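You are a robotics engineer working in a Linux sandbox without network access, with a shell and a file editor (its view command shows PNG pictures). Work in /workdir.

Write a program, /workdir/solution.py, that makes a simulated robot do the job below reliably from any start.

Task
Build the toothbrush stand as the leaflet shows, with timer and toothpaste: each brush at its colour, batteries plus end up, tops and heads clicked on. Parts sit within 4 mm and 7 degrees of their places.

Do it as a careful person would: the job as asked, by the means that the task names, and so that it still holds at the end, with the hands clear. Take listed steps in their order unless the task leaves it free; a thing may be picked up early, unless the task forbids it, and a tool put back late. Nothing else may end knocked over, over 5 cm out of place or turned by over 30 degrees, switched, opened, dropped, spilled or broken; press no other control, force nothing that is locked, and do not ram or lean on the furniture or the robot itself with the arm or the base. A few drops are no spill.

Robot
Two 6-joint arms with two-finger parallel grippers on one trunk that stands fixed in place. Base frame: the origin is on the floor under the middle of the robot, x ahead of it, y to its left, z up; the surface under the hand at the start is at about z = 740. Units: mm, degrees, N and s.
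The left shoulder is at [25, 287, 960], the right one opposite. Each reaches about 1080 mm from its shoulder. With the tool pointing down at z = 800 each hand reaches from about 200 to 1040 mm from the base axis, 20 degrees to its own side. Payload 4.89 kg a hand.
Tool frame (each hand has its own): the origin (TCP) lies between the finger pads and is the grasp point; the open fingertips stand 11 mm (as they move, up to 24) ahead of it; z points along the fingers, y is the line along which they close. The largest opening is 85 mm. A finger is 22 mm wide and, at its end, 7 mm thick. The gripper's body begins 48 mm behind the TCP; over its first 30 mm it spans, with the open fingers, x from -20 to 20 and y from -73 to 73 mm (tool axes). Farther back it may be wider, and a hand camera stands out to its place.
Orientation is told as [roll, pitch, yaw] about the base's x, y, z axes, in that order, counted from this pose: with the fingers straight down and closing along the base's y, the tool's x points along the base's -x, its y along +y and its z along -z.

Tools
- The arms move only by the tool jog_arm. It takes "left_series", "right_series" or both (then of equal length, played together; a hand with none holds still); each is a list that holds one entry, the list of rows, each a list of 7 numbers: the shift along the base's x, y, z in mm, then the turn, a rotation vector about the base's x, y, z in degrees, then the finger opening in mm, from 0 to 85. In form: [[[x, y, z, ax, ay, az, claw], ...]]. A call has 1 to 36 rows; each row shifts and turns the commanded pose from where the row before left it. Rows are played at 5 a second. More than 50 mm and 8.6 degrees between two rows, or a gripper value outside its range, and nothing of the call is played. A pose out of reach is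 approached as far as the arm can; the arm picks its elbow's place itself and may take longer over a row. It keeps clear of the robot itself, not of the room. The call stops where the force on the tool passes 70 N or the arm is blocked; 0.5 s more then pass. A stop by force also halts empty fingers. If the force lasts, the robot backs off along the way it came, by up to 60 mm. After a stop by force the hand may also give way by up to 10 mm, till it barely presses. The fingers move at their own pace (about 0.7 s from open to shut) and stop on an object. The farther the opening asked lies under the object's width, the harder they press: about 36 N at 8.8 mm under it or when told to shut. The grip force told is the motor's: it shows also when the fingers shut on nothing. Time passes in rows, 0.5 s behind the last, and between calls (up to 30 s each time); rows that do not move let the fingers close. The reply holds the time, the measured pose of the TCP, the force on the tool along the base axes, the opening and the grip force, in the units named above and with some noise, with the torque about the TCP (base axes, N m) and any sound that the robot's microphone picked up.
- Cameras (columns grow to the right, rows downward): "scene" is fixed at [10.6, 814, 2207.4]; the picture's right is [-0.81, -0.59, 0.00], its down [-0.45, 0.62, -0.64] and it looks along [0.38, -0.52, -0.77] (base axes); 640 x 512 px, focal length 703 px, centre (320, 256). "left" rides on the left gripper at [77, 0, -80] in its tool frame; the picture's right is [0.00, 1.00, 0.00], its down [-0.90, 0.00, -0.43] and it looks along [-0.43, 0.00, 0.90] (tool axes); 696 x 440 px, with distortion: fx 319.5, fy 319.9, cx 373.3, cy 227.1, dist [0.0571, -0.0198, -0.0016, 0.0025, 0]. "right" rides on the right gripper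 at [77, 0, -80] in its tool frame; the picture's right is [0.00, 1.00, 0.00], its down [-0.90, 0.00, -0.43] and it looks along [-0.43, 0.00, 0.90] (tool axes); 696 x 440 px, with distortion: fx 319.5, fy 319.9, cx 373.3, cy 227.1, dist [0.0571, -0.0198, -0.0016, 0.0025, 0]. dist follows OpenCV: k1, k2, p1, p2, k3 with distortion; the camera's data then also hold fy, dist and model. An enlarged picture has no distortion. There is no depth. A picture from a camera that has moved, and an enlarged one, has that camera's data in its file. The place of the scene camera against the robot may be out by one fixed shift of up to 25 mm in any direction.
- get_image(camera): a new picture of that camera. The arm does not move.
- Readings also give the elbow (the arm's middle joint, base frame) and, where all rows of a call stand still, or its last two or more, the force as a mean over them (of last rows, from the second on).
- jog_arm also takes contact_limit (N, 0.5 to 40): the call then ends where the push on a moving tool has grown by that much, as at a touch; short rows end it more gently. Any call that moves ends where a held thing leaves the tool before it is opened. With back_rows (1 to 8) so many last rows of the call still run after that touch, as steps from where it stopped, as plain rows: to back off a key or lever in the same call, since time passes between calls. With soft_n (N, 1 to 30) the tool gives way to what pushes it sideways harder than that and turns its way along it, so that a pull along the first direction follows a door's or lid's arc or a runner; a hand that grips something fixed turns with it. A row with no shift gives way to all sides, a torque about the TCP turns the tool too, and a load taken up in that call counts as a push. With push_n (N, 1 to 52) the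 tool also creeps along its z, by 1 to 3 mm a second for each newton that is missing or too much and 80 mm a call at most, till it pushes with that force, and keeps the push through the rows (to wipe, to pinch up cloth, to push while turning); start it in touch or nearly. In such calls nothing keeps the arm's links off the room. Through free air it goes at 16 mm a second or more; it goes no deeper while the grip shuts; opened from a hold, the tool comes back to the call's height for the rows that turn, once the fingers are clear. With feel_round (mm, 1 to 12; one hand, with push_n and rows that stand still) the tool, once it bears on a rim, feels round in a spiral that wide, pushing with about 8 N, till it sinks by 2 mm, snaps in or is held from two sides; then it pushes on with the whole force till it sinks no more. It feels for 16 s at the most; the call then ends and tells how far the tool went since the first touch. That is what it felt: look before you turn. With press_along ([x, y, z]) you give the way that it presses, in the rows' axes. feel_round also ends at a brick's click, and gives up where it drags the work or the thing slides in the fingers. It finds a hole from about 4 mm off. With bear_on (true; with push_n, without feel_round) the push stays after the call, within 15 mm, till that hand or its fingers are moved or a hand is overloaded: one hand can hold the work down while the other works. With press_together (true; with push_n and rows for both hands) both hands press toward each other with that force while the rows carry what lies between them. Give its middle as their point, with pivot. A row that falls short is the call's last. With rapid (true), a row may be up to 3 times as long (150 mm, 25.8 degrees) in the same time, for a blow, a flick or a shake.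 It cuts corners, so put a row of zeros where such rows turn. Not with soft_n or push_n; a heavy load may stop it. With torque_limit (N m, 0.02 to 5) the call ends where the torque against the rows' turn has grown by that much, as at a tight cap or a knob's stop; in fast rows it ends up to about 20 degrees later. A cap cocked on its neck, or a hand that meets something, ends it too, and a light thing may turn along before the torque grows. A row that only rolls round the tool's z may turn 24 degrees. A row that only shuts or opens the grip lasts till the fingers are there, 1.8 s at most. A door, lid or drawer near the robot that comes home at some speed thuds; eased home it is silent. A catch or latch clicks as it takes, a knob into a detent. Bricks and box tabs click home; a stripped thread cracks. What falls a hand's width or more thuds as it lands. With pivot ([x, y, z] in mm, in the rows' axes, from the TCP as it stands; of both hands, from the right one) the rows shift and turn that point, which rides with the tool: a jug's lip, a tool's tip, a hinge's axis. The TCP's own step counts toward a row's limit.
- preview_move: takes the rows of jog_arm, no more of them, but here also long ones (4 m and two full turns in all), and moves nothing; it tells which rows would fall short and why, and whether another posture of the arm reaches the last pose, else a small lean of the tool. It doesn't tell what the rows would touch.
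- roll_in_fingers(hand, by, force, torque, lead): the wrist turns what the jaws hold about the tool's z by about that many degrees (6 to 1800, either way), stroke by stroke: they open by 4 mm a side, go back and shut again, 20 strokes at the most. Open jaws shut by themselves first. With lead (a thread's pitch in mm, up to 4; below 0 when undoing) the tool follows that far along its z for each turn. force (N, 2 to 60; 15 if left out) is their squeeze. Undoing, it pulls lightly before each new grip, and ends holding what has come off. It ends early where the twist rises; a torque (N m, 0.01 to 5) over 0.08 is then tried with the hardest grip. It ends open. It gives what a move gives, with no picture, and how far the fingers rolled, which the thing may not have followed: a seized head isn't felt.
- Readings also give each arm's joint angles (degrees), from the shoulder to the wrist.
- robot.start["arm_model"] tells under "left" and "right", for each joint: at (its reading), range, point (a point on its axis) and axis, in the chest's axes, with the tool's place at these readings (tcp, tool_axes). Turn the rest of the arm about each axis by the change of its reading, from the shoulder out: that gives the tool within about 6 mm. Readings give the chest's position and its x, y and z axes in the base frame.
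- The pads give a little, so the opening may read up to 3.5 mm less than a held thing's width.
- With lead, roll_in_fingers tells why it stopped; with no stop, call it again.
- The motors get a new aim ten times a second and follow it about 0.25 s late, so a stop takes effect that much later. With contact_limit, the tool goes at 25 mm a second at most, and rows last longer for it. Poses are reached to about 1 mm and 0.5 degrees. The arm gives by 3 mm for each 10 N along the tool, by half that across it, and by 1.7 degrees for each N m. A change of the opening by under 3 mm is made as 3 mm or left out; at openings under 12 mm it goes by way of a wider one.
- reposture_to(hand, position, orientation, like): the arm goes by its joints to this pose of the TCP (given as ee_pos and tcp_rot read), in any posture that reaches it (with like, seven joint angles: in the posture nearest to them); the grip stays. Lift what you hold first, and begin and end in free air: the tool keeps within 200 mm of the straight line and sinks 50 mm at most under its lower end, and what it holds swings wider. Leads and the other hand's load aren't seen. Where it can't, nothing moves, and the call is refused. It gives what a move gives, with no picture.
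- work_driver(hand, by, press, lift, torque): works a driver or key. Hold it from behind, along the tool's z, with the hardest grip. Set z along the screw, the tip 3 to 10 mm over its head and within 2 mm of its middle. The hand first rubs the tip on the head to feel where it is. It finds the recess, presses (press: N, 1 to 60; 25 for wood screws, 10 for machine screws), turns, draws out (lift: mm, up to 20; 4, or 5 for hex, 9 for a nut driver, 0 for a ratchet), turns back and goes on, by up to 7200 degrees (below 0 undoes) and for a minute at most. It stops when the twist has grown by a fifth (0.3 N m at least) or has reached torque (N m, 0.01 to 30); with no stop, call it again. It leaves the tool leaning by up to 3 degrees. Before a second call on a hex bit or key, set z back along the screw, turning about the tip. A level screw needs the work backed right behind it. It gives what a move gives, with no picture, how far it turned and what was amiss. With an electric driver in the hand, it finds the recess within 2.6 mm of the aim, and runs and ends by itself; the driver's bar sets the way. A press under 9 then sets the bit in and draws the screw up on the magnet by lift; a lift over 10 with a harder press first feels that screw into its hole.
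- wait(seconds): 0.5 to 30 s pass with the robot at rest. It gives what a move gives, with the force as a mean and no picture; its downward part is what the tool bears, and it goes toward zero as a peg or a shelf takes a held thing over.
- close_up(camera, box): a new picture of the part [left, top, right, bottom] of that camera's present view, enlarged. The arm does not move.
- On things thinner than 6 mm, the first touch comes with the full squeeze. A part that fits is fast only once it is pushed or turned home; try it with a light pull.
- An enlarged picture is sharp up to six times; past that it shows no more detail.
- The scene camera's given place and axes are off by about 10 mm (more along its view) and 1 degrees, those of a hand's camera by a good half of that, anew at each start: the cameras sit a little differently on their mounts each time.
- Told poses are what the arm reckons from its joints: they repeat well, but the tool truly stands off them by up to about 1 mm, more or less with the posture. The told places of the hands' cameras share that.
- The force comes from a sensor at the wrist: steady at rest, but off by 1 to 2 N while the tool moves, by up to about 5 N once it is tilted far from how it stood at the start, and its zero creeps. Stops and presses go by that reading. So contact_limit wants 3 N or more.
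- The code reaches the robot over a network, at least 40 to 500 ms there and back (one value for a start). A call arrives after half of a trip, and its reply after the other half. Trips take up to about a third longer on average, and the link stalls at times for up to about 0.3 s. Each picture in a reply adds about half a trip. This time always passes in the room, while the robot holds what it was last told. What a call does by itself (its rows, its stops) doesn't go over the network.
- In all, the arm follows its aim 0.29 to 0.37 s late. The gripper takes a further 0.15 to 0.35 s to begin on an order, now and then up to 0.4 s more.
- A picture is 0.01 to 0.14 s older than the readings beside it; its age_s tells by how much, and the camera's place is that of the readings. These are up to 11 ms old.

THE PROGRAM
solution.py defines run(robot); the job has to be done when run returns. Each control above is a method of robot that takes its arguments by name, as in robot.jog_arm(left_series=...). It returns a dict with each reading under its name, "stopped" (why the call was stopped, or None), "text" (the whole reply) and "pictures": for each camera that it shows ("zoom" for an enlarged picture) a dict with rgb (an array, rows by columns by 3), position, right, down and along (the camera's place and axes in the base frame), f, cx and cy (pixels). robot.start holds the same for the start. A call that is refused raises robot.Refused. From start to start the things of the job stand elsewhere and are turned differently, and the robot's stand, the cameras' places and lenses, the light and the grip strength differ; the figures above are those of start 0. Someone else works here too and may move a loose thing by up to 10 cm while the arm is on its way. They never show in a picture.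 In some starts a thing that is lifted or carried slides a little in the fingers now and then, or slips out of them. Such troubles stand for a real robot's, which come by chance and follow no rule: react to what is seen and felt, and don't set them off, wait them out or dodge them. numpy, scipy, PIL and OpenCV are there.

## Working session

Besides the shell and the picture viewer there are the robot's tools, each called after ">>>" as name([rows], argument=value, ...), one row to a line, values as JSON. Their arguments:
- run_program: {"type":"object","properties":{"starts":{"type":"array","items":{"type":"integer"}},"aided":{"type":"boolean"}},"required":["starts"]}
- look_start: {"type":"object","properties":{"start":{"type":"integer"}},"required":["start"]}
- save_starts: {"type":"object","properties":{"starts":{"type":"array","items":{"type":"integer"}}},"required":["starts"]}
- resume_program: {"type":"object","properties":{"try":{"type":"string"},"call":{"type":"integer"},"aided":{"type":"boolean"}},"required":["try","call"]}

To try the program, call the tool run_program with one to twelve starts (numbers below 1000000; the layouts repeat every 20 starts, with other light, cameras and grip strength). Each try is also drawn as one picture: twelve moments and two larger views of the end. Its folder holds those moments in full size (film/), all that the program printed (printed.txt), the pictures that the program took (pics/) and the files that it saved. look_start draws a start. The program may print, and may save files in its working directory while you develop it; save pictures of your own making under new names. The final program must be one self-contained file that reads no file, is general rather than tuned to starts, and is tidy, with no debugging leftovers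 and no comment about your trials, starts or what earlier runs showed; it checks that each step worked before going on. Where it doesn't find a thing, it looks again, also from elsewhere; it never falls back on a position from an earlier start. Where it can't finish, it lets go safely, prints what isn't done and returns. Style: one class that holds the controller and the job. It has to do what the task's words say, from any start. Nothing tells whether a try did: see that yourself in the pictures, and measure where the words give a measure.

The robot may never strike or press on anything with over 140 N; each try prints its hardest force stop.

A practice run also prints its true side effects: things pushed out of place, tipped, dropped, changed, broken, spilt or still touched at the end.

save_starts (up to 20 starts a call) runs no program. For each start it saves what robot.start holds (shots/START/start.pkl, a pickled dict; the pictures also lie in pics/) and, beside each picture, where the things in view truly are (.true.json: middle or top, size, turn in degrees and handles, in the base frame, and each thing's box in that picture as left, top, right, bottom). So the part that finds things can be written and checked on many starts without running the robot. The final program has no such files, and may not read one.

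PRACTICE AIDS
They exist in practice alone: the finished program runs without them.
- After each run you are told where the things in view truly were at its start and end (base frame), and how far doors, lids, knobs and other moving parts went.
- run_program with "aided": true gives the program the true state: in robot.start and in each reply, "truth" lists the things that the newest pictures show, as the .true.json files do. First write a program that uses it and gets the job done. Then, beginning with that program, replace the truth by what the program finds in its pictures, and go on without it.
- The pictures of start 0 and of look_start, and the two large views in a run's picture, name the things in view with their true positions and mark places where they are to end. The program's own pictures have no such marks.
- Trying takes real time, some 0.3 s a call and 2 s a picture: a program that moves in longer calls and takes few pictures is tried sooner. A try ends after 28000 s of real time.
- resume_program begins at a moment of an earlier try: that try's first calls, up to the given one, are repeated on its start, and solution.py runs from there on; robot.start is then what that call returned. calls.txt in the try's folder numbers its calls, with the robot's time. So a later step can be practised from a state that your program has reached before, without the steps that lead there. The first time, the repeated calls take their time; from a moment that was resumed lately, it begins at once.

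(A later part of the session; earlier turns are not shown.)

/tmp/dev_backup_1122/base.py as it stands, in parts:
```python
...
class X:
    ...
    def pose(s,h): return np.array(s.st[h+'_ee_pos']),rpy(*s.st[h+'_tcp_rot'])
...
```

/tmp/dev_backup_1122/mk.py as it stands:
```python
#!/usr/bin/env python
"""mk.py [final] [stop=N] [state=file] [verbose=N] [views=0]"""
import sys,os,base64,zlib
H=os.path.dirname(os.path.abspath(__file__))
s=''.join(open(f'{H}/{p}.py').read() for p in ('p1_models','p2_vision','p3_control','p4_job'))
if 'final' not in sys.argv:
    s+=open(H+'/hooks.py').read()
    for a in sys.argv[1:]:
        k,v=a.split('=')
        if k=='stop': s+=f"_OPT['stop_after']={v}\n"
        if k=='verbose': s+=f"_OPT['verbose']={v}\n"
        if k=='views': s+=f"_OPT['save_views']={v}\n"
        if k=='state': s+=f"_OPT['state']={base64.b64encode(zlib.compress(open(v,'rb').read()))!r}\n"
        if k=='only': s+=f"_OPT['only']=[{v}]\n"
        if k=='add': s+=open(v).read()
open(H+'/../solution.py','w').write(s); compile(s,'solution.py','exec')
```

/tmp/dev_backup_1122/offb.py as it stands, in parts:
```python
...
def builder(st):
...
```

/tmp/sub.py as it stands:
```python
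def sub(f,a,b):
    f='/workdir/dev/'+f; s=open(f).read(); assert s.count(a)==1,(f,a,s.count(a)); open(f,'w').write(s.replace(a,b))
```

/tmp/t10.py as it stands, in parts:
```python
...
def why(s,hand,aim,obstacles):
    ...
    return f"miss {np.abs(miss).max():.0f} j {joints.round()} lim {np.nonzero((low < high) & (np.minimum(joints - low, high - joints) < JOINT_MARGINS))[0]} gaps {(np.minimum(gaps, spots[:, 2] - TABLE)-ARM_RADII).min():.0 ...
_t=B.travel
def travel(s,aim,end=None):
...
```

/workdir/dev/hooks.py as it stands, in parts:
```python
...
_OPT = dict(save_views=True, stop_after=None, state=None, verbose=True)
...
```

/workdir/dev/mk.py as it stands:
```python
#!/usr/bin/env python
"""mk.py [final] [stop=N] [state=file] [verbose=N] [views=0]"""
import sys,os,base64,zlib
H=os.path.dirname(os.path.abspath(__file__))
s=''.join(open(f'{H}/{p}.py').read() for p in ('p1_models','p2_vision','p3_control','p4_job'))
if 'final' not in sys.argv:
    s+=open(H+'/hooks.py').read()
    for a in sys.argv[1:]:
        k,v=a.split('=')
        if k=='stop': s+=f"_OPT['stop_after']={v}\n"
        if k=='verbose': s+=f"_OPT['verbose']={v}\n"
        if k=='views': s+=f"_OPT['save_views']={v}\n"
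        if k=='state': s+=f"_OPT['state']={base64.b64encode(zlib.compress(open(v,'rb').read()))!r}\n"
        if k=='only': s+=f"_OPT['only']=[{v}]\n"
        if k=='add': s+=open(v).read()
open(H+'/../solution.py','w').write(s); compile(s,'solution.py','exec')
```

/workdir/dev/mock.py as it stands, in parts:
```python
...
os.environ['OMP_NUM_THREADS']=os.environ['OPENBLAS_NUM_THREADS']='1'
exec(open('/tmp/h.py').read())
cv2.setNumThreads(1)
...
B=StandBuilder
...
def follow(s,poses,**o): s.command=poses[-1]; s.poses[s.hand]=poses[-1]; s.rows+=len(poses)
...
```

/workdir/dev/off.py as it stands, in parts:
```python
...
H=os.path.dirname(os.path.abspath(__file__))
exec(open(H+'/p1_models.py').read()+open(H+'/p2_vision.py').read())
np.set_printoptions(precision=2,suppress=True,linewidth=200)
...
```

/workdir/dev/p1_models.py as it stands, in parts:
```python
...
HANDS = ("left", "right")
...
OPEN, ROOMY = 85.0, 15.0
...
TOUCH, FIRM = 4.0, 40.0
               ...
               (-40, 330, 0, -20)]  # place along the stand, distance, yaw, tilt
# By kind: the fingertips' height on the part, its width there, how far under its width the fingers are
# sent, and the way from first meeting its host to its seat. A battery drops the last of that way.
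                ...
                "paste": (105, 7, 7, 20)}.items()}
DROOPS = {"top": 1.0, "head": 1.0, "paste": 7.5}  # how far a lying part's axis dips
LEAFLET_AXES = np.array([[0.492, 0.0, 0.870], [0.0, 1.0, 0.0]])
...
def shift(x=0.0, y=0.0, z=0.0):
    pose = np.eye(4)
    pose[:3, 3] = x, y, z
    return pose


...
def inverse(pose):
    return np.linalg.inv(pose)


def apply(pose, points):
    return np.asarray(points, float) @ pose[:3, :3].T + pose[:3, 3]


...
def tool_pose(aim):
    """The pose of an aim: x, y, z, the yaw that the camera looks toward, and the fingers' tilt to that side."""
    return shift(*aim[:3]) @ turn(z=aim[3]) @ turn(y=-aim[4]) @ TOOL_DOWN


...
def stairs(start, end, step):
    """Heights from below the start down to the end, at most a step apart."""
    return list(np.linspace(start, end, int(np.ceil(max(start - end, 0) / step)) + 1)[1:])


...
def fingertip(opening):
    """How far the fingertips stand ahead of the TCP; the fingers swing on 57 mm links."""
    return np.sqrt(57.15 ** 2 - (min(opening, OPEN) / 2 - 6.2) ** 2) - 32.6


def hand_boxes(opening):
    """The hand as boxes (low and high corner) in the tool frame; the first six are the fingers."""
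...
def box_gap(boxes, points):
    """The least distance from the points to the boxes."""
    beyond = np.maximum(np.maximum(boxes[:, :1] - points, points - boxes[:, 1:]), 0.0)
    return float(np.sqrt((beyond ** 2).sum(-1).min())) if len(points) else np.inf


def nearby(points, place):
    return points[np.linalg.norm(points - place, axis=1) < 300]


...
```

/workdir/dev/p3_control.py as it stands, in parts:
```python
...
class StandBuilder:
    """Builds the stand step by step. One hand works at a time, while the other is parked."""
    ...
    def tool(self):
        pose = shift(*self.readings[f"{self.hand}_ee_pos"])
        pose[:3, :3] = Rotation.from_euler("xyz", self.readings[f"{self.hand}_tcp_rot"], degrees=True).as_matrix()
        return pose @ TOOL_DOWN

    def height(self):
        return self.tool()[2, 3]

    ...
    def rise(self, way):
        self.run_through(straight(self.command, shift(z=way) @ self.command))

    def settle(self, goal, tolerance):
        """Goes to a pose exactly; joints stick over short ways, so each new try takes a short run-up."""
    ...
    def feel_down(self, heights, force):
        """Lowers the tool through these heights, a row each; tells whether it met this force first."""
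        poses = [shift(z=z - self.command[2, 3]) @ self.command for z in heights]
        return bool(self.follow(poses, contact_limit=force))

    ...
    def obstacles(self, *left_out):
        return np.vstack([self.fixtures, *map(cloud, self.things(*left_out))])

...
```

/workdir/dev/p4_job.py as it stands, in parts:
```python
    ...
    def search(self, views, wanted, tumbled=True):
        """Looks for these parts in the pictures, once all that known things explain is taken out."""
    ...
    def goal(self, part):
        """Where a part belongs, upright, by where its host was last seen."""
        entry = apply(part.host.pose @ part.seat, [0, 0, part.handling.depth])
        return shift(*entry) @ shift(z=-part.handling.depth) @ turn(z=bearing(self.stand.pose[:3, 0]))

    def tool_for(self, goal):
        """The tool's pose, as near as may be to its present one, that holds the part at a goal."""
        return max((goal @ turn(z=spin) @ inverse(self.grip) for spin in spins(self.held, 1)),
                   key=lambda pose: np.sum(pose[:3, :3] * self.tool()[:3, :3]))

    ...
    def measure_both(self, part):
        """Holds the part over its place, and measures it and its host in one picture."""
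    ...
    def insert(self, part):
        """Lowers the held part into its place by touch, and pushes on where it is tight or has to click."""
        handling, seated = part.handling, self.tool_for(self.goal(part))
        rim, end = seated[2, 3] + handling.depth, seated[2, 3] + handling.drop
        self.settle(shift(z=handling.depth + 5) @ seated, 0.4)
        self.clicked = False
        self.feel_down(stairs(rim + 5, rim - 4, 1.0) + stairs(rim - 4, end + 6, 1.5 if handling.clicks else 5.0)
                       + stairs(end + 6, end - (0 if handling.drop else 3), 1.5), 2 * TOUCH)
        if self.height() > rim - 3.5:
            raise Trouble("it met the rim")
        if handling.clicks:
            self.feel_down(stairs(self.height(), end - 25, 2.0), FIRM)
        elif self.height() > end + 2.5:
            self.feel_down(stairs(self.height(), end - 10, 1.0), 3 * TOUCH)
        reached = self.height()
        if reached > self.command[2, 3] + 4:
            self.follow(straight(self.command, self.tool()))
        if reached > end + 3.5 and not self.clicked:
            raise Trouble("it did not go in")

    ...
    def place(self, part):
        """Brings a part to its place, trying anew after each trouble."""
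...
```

View /tmp/m.jpg

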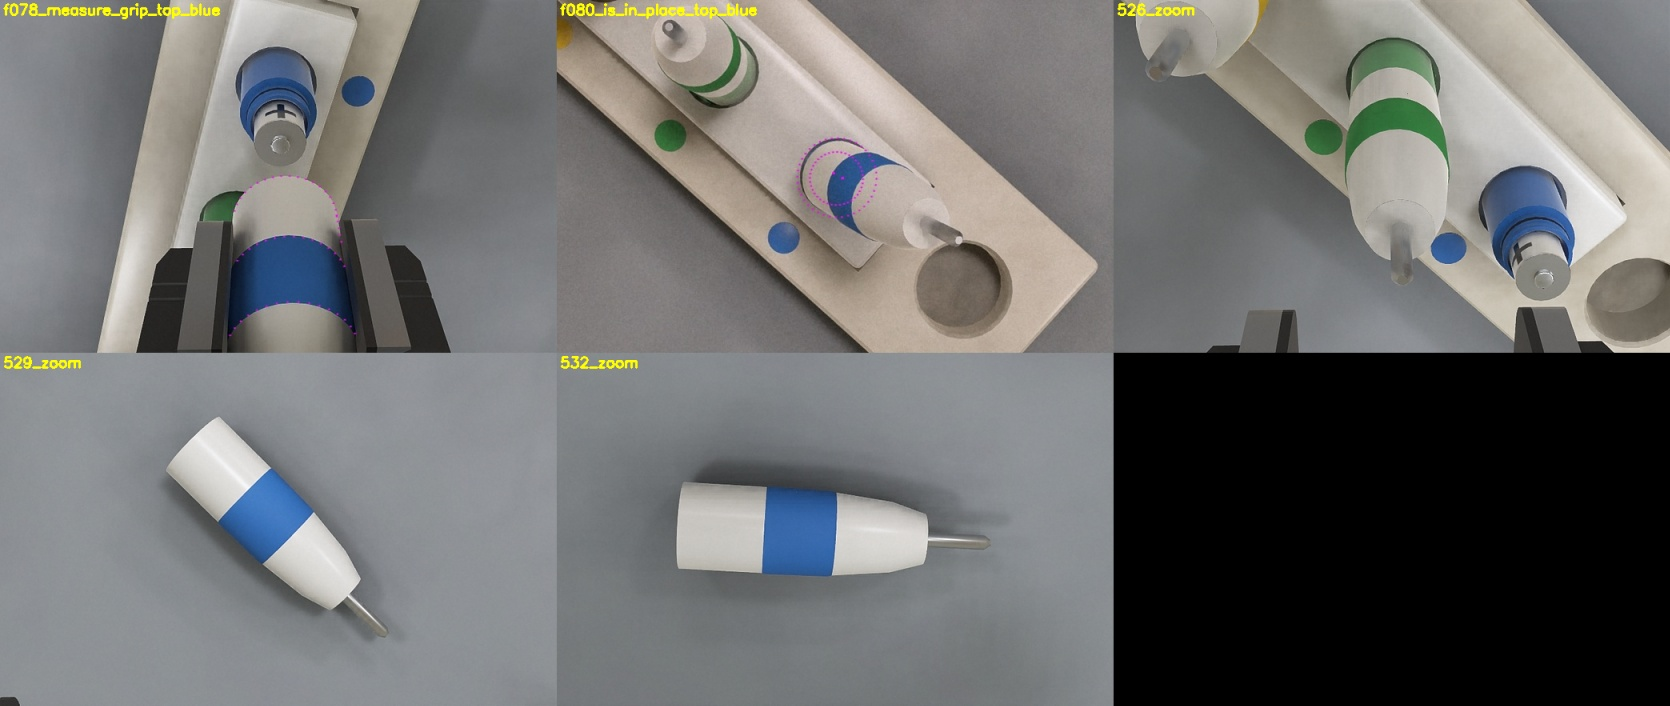

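```bash
cd /workdir; cat > /tmp/t17.py <<'EOF'
import re,glob,collections,numpy as np
r=collections.defaultdict(list); slips=[]
for f in sorted(glob.glob('/workdir/runs/02[6-9]_*/printed.txt')+glob.glob('/workdir/runs/03*/printed.txt')):
    L=[l for l in open(f).read().split('\n') if l.strip()]
    for i,l in enumerate(L):
        m=re.match(r'\s+INSERT (\w+) (\w+) left (\S+) (\w+)',l)
        if m and m[1] in('top','head'):
            a=[x for x in L[i-4:i] if "'contact_limit': 8.0" in x]; b=[x for x in L[i-4:i] if "'contact_limit': 40.0" in x]
            if not a or not b: continue
            z=lambda x:float(re.search(r'-> \[[^,]*, [^,]*, ([^\]]*)\]',x)[1])
            r[m[1]].append((round(z(a[-1])-(z(b[-1])-float(m[3])),1),m[4],'snap' in a[-1] or 'click' in a[-1],f[14:26]))
        if 'slipped out' in l and not any('DROPPED' in x for x in L[i-4:i]):
            p=[x for x in L[i-3:i] if x.startswith('   #')]; fnd=next((x for x in L[i:i+6] if 'found' in x or '==' in x),'')
            g=[x for x in L[max(0,i-14):i] if re.search(r'n1 d\[0. 0. 0.\].*/[2-9]\d\.',x)]
            t=lambda x:float(re.search(r' t([\d.]+)',x)[1])
            print(f[14:26],l[:-31],'dt %.0f'%(t(p[-1])-t(g[-1])) if p and g else '',re.search(r'-> (\[[^\]]*\])',g[-1])[1] if g else '',re.search(r'-> (\[[^\]]*\])',p[-1])[1] if p else '',fnd[:30])
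for k,v in r.items():
    a=np.array([x[0] for x in v]); print(k,len(v),np.percentile(a,[0,5,50,95,100]),'noclick',[x for x in v if x[1]=='False'],'high',[x for x in v if x[0]>4])
EOF
python /tmp/t17.py; grep -c -E 'met the rim|did not go in' runs/02[6-9]*/printed.txt runs/03*/printed.txt | grep -v ':0'
```

```text
026_start104 the green head dt 2 [616.6, -405.4, 824.5] [616.3, -405.3, 956.9]   found head gre NONE; head bl
029_start114 the yellow top dt 2 [478.7, -411.9, 768.5] [478.7, -412.6, 843.7]   found top yel 493,-409L
029_start118 the paste dt 2 [408.6, -240.6, 869.7] [408.2, -240.5, 984.2]   found past tea 408,-241
032_start122 the battery of the green brush dt 2 [601.1, 312.6, 796.5] [600.9, 311.6, 916.0]   found batt pur 639,314L
032_start122 the battery of the blue brush dt 3 [613.9, 273.3, 796.6] [606.4, 236.5, 916.4]   found batt pur 589,241L
032_start122 the green top dt 3 [673.9, -310.6, 780.0] [624.8, -251.8, 870.0]   found top gre 575,-293L
032_start125 the red top dt 2 [742.9, -657.8, 769.5] [743.2, -657.8, 829.6]   found top red 706,-663L
032_start125 the blue top dt 5 [523.6, -532.6, 780.0] [585.6, -223.9, 960.2]   found top blu NONE
035_start153 the blue top dt 2 [445.7, -403.9, 767.4] [445.8, -403.9, 801.1]   found top blu 473,-511L
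035_start159 the red top dt 3 [617.7, -474.1, 768.6] [617.5, -475.0, 801.6]   found top red 628,-472L
035_start159 the green top dt 10 [621.2, -444.2, 767.4] [623.4, -457.9, 786.5]   found top gre 635,-443L
035_start159 the green top dt 4 [630.1, -452.2, 767.3] [629.3, -454.2, 807.6]   found top gre 631,-449L
top 93 [-0.3   0.42  1.5   2.24  8.3 ] noclick [(8.3, 'False', False, '035_start159')] high [(8.3, 'False', False, '035_start159')]
head 83 [ 3.9   5.02 10.6  12.29 12.9 ] noclick [] high [(8.0, 'True', False, '026_start104'), (12.0, 'True', False, '026_start104'), (8.2, 'True', False, '026_start7/p'), (11.4, 'True', False, '026_start7/p'), (11.6, 'True', False, '026_start7/p'), (11.4, 'True', False, '026_start7/p'), (6.0, 'True', False, '028_start0/p'), (11.5, 'True', False, '028_start0/p'), (12.3, 'True', False, '028_start0/p'), (6.1, 'True', False, '028_start0/p'), (5.7, 'True', False, '028_start104'), (12.6, 'True', False, '028_start104'), (12.9, 'True', False, '028_start104'), (11.3, 'True', False, '028_start104'), (6.8, 'True', False, '028_start19/'), (6.7, 'True', False, '028_start19/'), (4.6, 'True', False, '028_start19/'), (10.9, 'True', False, '028_start19/'), (5.4, 'True', False, '028_start6/p'), (5.2, 'True', False, '028_start6/p'), (6.2, 'True', False, '028_start6/p'), (11.8, 'True', False, '028_start6/p'), (11.8, 'True', False, '029_start110'), (5.6, 'True', False, '029_start110'), (11.9, 'True', False, '029_start110'), (5.0, 'True', False, '029_start110'), (4.1, 'True', False, '029_start112'), (10.4, 'True', False, '029_start112'), (10.7, 'True', False, '029_start112'), (9.9, 'True', False, '029_start112'), (10.8, 'True', False, '029_start114'), (10.8, 'True', False, '029_start114'), (12.5, 'True', False, '029_start114'), (10.5, 'True', False, '029_start114'),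 (11.5, 'True', False, '029_start115'), (6.0, 'True', False, '029_start115'), (5.9, 'True', False, '029_start115'), (11.8, 'True', False, '029_start115'), (6.0, 'True', False, '029_start117'), (5.4, 'True', False, '029_start117'), (11.2, 'True', False, '029_start117'), (11.1, 'True', False, '029_start117'), (10.0, 'True', False, '029_start118'), (12.1, 'True', False, '029_start118'), (10.7, 'True', False, '029_start118'), (11.6, 'True', False, '029_start118'), (10.6, 'True', False, '032_start118'), (11.8, 'True', False, '032_start118'), (10.3, 'True', False, '032_start118'), (11.5, 'True', False, '032_start118'), (5.4, 'True', False, '032_start121'), (11.6, 'True', False, '032_start121'), (10.6, 'True', False, '032_start121'), (11.6, 'True', False, '032_start121'), (5.6, 'True', False, '032_start122'), (5.8, 'True', False, '032_start122'), (11.4, 'True', False, '032_start122'), (7.1, 'True', False, '032_start122'), (5.3, 'True', False, '032_start123'), (5.5, 'True', False, '032_start123'), (10.4, 'True', False, '032_start123'), (11.8, 'True', False, '032_start123'), (6.0, 'True', False, '032_start128'), (11.4, 'True', False, '032_start128'), (5.3, 'True', False, '032_start128'), (5.6, 'True', False, '032_start128'), (4.9, 'True', False, '033_start133'), (11.0, 'True', False, '035_start145'), (11.5, 'True', False, '035_start145'), (6.1, 'True', False, '035_start145'), (12.1, 'True', False, '035_start145'), (12.2, 'True', False, '035_start149'), (5.7, 'True', False, '035_start149'), (12.2, 'True', False, '035_start149'), (6.3, 'True', False, '035_start149'), (10.5, 'True', False, '035_start151'), (9.9, 'True', False, '035_start151'), (9.8, 'True', False, '035_start151'), (10.6, 'True', False, '035_start153'), (12.0, 'True', False, '035_start153'), (12.1, 'True', False, '035_start153'),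 (12.3, 'True', False, '035_start153')]
runs/028_start0/printed.txt:1
runs/033_start136/printed.txt:4
runs/035_start145/printed.txt:2
```

```bash
cd /workdir/dev; cat > /tmp/exp.py <<'EOF'
_ins = StandBuilder.insert
def _ins2(s, part):
    rng = np.random.default_rng(1); h = part.handling
    _OPT['verbose'] = 0
    for k, r in enumerate([0, 1, 1, 1, 1.5, 1.5, 1.5, 1.5, 2, 2, 2, 2.5, 2.5, 3, 3]):
        seated = s.tool_for(s.goal(part)); a = k * 2.4; off = r * np.array([np.cos(a), np.sin(a)]); end = seated[2, 3]; rim = end + h.depth
        s.settle(shift(*off, h.depth + 5) @ seated, 0.4)
        s.feel_down(stairs(rim + 5, rim - 4, 1.0) + stairs(rim - 4, end + 6, 1.5) + stairs(end + 6, end - 3, 1.5), 2 * TOUCH)
        print('offset', off, 'r', r, 'at', s.tool()[:3, 3] - seated[:3, 3], end=' ')
        if s.height() > end + (4.5 if part.kind == 'top' else 14.5):
            t0 = s.readings['clock']; s.follow([s.command] * 2, push_n=8, feel_round=4)
            known = ('left_', 'right_', 'chest', 'clock', 'left joints', 'right joints', 'stops so far', 'truth')
            print('->', s.tool()[:3, 3] - seated[:3, 3], 'dt %.0f' % (s.readings['clock'] - t0), ' | '.join(l for l in s.readings['text'].split('\n') if l.strip() and not l.startswith(known))[:330], end='')
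        print()
        s.command = s.tool(); s.rise(40); s.measure_both(part)
    raise SystemExit
StandBuilder.insert = _ins2
EOF
python mk.py state=../runs/035_start149/state_346.pkl views=0 add=/tmp/exp.py
```

```text
(no output)
```

>>> resume_program(try="035_start149", call=346, aided=true)

```text
start 149: the program ran to its end; ended at 1099 s after 157 calls; force stops 0; side effects: ws green top is still touched; picture: runs/036_start149/film.png
truly, at the start (base frame, mm): stone stand middle [543.0, -5.0, 753.0], turned -90.0 degrees; white liner middle [425.0, -81.0, 756.0], turned -69.0 degrees; red brush barrel middle [687.0, 175.0, 769.0], turned -66.0 degrees; brush battery middle [552.0, 234.0, 765.0], turned 136.0 degrees; yellow brush barrel middle [514.0, 311.0, 769.0], turned -27.0 degrees; brush battery middle [691.0, -8.0, 765.0], turned 59.0 degrees; green brush barrel middle [449.0, 206.0, 769.0], turned -114.0 degrees; brush battery middle [614.0, 75.0, 765.0], turned -4.0 degrees; blue brush barrel middle [533.0, 453.0, 769.0], turned -12.0 degrees; brush battery middle [762.0, 353.0, 765.0], turned 127.0 degrees; sand timer middle [367.0, 236.0, 782.0], turned 177.0 degrees; mint toothpaste middle [394.0, -347.0, 800.0], turned 171.0 degrees; red motor top middle [595.0, -316.0, 751.0], turned -106.0 degrees; red brush head middle [660.0, -418.0, 789.0], turned -89.0 degrees; yellow motor top middle [464.0, -493.0, 751.0], turned -40.0 degrees; yellow brush head middle [659.0, -374.0, 789.0], turned -89.0 degrees
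truly, at the end (base frame, mm): stone stand middle [543.0, -5.0, 753.0], turned -90.0 degrees; white liner middle [544.0, -5.0, 762.0], turned 90.0 degrees; red brush barrel middle [543.0, 78.0, 779.0], turned -65.0 degrees; brush battery middle [544.0, -88.0, 795.0], turned 134.0 degrees; yellow brush barrel middle [544.0, 23.0, 779.0], turned -72.0 degrees; brush battery middle [543.0, 78.0, 795.0], turned 60.0 degrees; green brush barrel middle [543.0, -33.0, 779.0], turned -45.0 degrees; brush battery middle [544.0, 22.0, 795.0], turned 18.0 degrees; blue brush barrel middle [544.0, -88.0, 779.0], turned 36.0 degrees; brush battery middle [543.0, -34.0, 795.0], turned -166.0 degrees; sand timer middle [367.0, 236.0, 782.0], turned 177.0 degrees; mint toothpaste middle [394.0, -347.0, 800.0], turned 171.0 degrees; red motor top middle [543.0, 78.0, 842.0], turned -90.0 degrees; yellow motor top middle [544.0, 23.0, 842.0], turned -163.0 degrees; green motor top middle [545.0, -31.0, 897.0], turned -169.0 degrees; blue motor top middle [501.0, -388.0, 751.0], turned -95.0 degrees
```

```bash
cd /workdir; grep -E 'offset|Trouble|Error|Refused' runs/036_start149/printed.txt | sed 's/  */ /g' | cut -c1-400
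```

```text
offset [0. 0.] r 0 at [0.83 0.3 1.84] 
offset [-0.74 0.68] r 1 at [-0.42 1.03 1.97] 
offset [ 0.09 -1. ] r 1 at [ 0.25 -0.24 10.79] -> [0.75 0.06 2.09] dt 16 the right tool went since the first touch: [0.6, 0.7, -8.7] | stopped in row 2 (right hand): it sank and bears again, or is held from two sides; the commanded pose is now the measured one
offset [0.61 0.79] r 1 at [0.7 0.91 8.89] -> [-1.9 0.61 1.89] dt 7 the right tool went since the first touch: [-2.7, -0.4, -6.6] | stopped in row 2 (right hand): it sank and bears again, or is held from two sides; the commanded pose is now the measured one
offset [-1.48 -0.26] r 1.5 at [-0.76 0.12 2.08] 
offset [ 1.27 -0.8 ] r 1.5 at [ 1.52 -0.08 11.17] -> [4.02 0.82 8.67] dt 17 the right tool went since the first touch: [2.2, 1.4, -2.1]
offset [-0.39 1.45] r 1.5 at [ 0.13 1.42 11.22] -> [-0.67 2.72 10.92] dt 17 the right tool went since the first touch: [-1.0, 1.4, -0.1]
offset [-0.69 -1.33] r 1.5 at [-0.85 -1. 2.85] 
offset [1.88 0.69] r 2 at [ 1.67 0.57 11.92] -> [ 1.87 -1.53 11.22] dt 17 the right tool went since the first touch: [0.2, -2.3, -0.4]
offset [-1.85 0.76] r 2 at [-1.06 1.12 12.3 ] -> [ 0.14 -0.68 11.4 ] dt 17 the right tool went since the first touch: [1.6, -2.0, -0.4]
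offset [ 0.85 -1.81] r 2 at [ 1.44 -1.07 12.32] -> [ 1.84 -1.37 11.62] dt 17 the right tool went since the first touch: [0.1, 0.1, -0.3]
offset [0.75 2.39] r 2.5 at [ 1.91 1.88 12.45] -> [ 0.61 2.98 12.25] dt 17 the right tool went since the first touch: [-0.9, 1.1, -0.1]
offset [-2.16 -1.25] r 2.5 at [-1.97 -0.94 3.61] 
offset [ 2.93 -0.64] r 3 at [ 3.2 -0.87 12.93] -> [ 3.8 -0.87 11.93] dt 17 the right tool went since the first touch: [0.5, 0.0, -0.2]
offset [-1.73 2.45] r 3 at [-1.38 2.75 12.56] -> [-1.38 -1.85 3.66] dt 13 the right tool went since the first touch: [-0.1, -4.7, -8.4] | stopped in row 2 (right hand): it sank and bears again, or is held from two sides; the commanded pose is now the measured one
```

```bash
cd /workdir/dev
python - <<'EOF'
exec(open('/tmp/sub.py').read())
s=open('p1_models.py').read(); i=s.index('# By kind: the fingertips'); j=s.index('DROOPS =')
sub('p1_models.py',s[i:j],'''# By kind: the fingertips' height on the part, its width there, how far under its width the fingers are sent,
# the way from first meeting its host to its seat, and the last part of that way, in which it may be tight.
HANDLING = {kind: SimpleNamespace(tips=tips, width=width, bite=bite, depth=depth, tight=tight,
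                                  drop=7.5 * (kind == "battery"), clicks=kind in ("top", "head"))
            for kind, (tips, width, bite, depth, tight) in {
                "liner": (21.5, 40, OPEN, 20, 16.5), "barrel": (30, 23, OPEN, 28, 24.5),
                "battery": (32, 14.2, OPEN, 38, 34.5), "top": (16, 23, OPEN, 20, 5), "head": (48, 10.5, OPEN, 18, 14.5),
                "timer": (60, 25, 6, 20, 16.5), "paste": (105, 7, 7, 20, 16.5)}.items()}
''')
sub('p4_job.py','if self.height() > rim - 3.5:','if self.height() > seated[2, 3] + handling.tight:')
EOF
cat > /tmp/t18.py <<'EOF'
exec(open('/tmp/h.py').read())
src=open('/tmp/t10.py').read(); exec(src[src.index('def why'):src.index('_t=B.travel')])
b=builder('/workdir/runs/035_start156/state_172.pkl'); p=b.parts[6]; print(p.pose[:3,3], b.chest[:3,3], b.arms['left']['point'][0])
obs=b.obstacles(p); place=apply(p.pose,[0,0,32+fingertip(14.2)])
for hand in HANDS:
  for yaw in range(-180,180,30):
    aim=np.r_[place,yaw,0]; pose=tool_pose(aim)
    print(hand[0],yaw,'room %.0f'%box_gap(hand_boxes(30),apply(inverse(pose),nearby(obs,place))),why(b,hand,aim,obs),'|',why(b,hand,np.r_[place[:2],940,yaw,0],obs)[:40])
EOF
python /tmp/t18.py; python ../mont.py /tmp/m.jpg 2 1 ../runs/035_start156/film/11*.png $(ls ../runs/035_start156/pics/*zoom.png | tail -1)
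```

```text
[888.07  53.72 740.  ] [ -0.2   0.1 959.9] [60.0, 420.0, 0.0]
l -180 room 23 miss 0 j [  15.   73.    0.   24.   97.   90. -165.] lim [] gaps 88 | miss 256 j [  15.   54.    0.   39.   93
l -150 room 25 miss 0 j [  15.   73.   -0.   24.   97.   90. -135.] lim [] gaps 88 | miss 241 j [  15.   55.   -0.   38.   93
l -120 room 33 miss 0 j [  15.   73.   -0.   24.   97.   90. -105.] lim [] gaps 88 | miss 229 j [  15.   56.    0.   37.   93
l -90 room 34 miss 0 j [ 15.  73.  -0.  24.  97.  90. -75.] lim [] gaps 88 | miss 222 j [ 15.  56.   0.  36.  92.  90
l -60 room 33 miss 0 j [ 15.  73.  -0.  24.  97.  90. -45.] lim [] gaps 88 | miss 222 j [ 15.  56.  -0.  36.  92.  90
l -30 room 38 miss 0 j [ 15.  73.   0.  24.  97.  90. -15.] lim [] gaps 88 | miss 228 j [ 15.  56.  -0.  36.  93.  90
l 0 room 47 miss 0 j [15. 73. -0. 24. 97. 90. 15.] lim [] gaps 88 | miss 240 j [15. 55.  0. 37. 93. 90. 15.]
l 30 room 38 miss 0 j [15. 73.  0. 24. 97. 90. 45.] lim [] gaps 88 | miss 255 j [15. 55.  0. 39. 93. 90. 45.]
l 60 room 33 miss 0 j [15. 73. -0. 24. 97. 90. 75.] lim [] gaps 88 | miss 269 j [15. 54. -0. 40. 94. 90. 75.]
l 90 room 34 miss 0 j [ 15.  73.  -0.  24.  97.  90. 105.] lim [] gaps 88 | miss 279 j [ 15.  53.   0.  41.  94.  90
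l 120 room 33 miss 0 j [ 15.  73.   0.  24.  97.  90. 135.] lim [] gaps 88 | miss 282 j [ 15.  53.   0.  41.  94.  90
l 150 room 25 miss 0 j [ 15.  73.   0.  24.  97.  90. 165.] lim [] gaps 88 | miss 277 j [ 15.  53.   0.  41.  94.  90
r -180 room 23 miss 29 j [ 22. 144.   0. -60.  25.  90. 202.] lim [1 3 6] gaps 63 | miss 170 j [ 22.  69.  -0.  15.  84.  90
r -150 room 25 miss 29 j [ 22. 145.   0. -60.  25.  90. 172.] lim [1 3] gaps 63 | miss 170 j [ 22.  69.  -0.  15.  84.  90
r -120 room 33 miss 29 j [ 22. 145.  -0. -60.  25.  90. 142.] lim [1 3] gaps 62 | miss 170 j [ 22.  69.   0.  15.  84.  90
r -90 room 34 miss 29 j [ 22. 145.   0. -60.  25.  90. 112.] lim [1 3] gaps 62 | miss 170 j [ 22.  69.   0.  15.  84.  90
r -60 room 33 miss 29 j [ 22. 145.   0. -60.  25.  90.  82.] lim [1 3] gaps 62 | miss 170 j [22. 69.  0. 15. 84. 90. 82.]
r -30 room 38 miss 29 j [ 22. 145.   0. -60.  25.  90.  52.] lim [1 3] gaps 62 | miss 170 j [22. 69.  0. 15. 84. 90. 52.]
r 0 room 47 miss 29 j [ 22. 145.   0. -60.  25.  90.  22.] lim [1 3] gaps 62 | miss 170 j [22. 69. -0. 15. 84. 90. 22.]
r 30 room 38 miss 29 j [ 22. 145.   0. -60.  25.  90.  -8.] lim [1 3] gaps 62 | miss 170 j [22. 69. -0. 15. 84. 90. -8.]
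r 60 room 33 miss 29 j [ 22. 145.  -0. -60.  25.  90. -38.] lim [1 3] gaps 62 | miss 170 j [ 22.  69.  -0.  15.  84.  90
r 90 room 34 miss 29 j [ 22. 145.  -0. -60.  25.  90. -68.] lim [1 3] gaps 62 | miss 170 j [ 22.  69.   0.  15.  84.  90
r 120 room 33 miss 29 j [ 22. 145.  -0. -60.  25.  90. -98.] lim [1 3] gaps 62 | miss 170 j [ 22.  69.  -0.  15.  84.  90
r 150 room 25 miss 29 j [  22.  145.   -0.  -60.   25.   90. -128.] lim [1 3] gaps 62 | miss 170 j [  22.   69.    0.   15.   84
```

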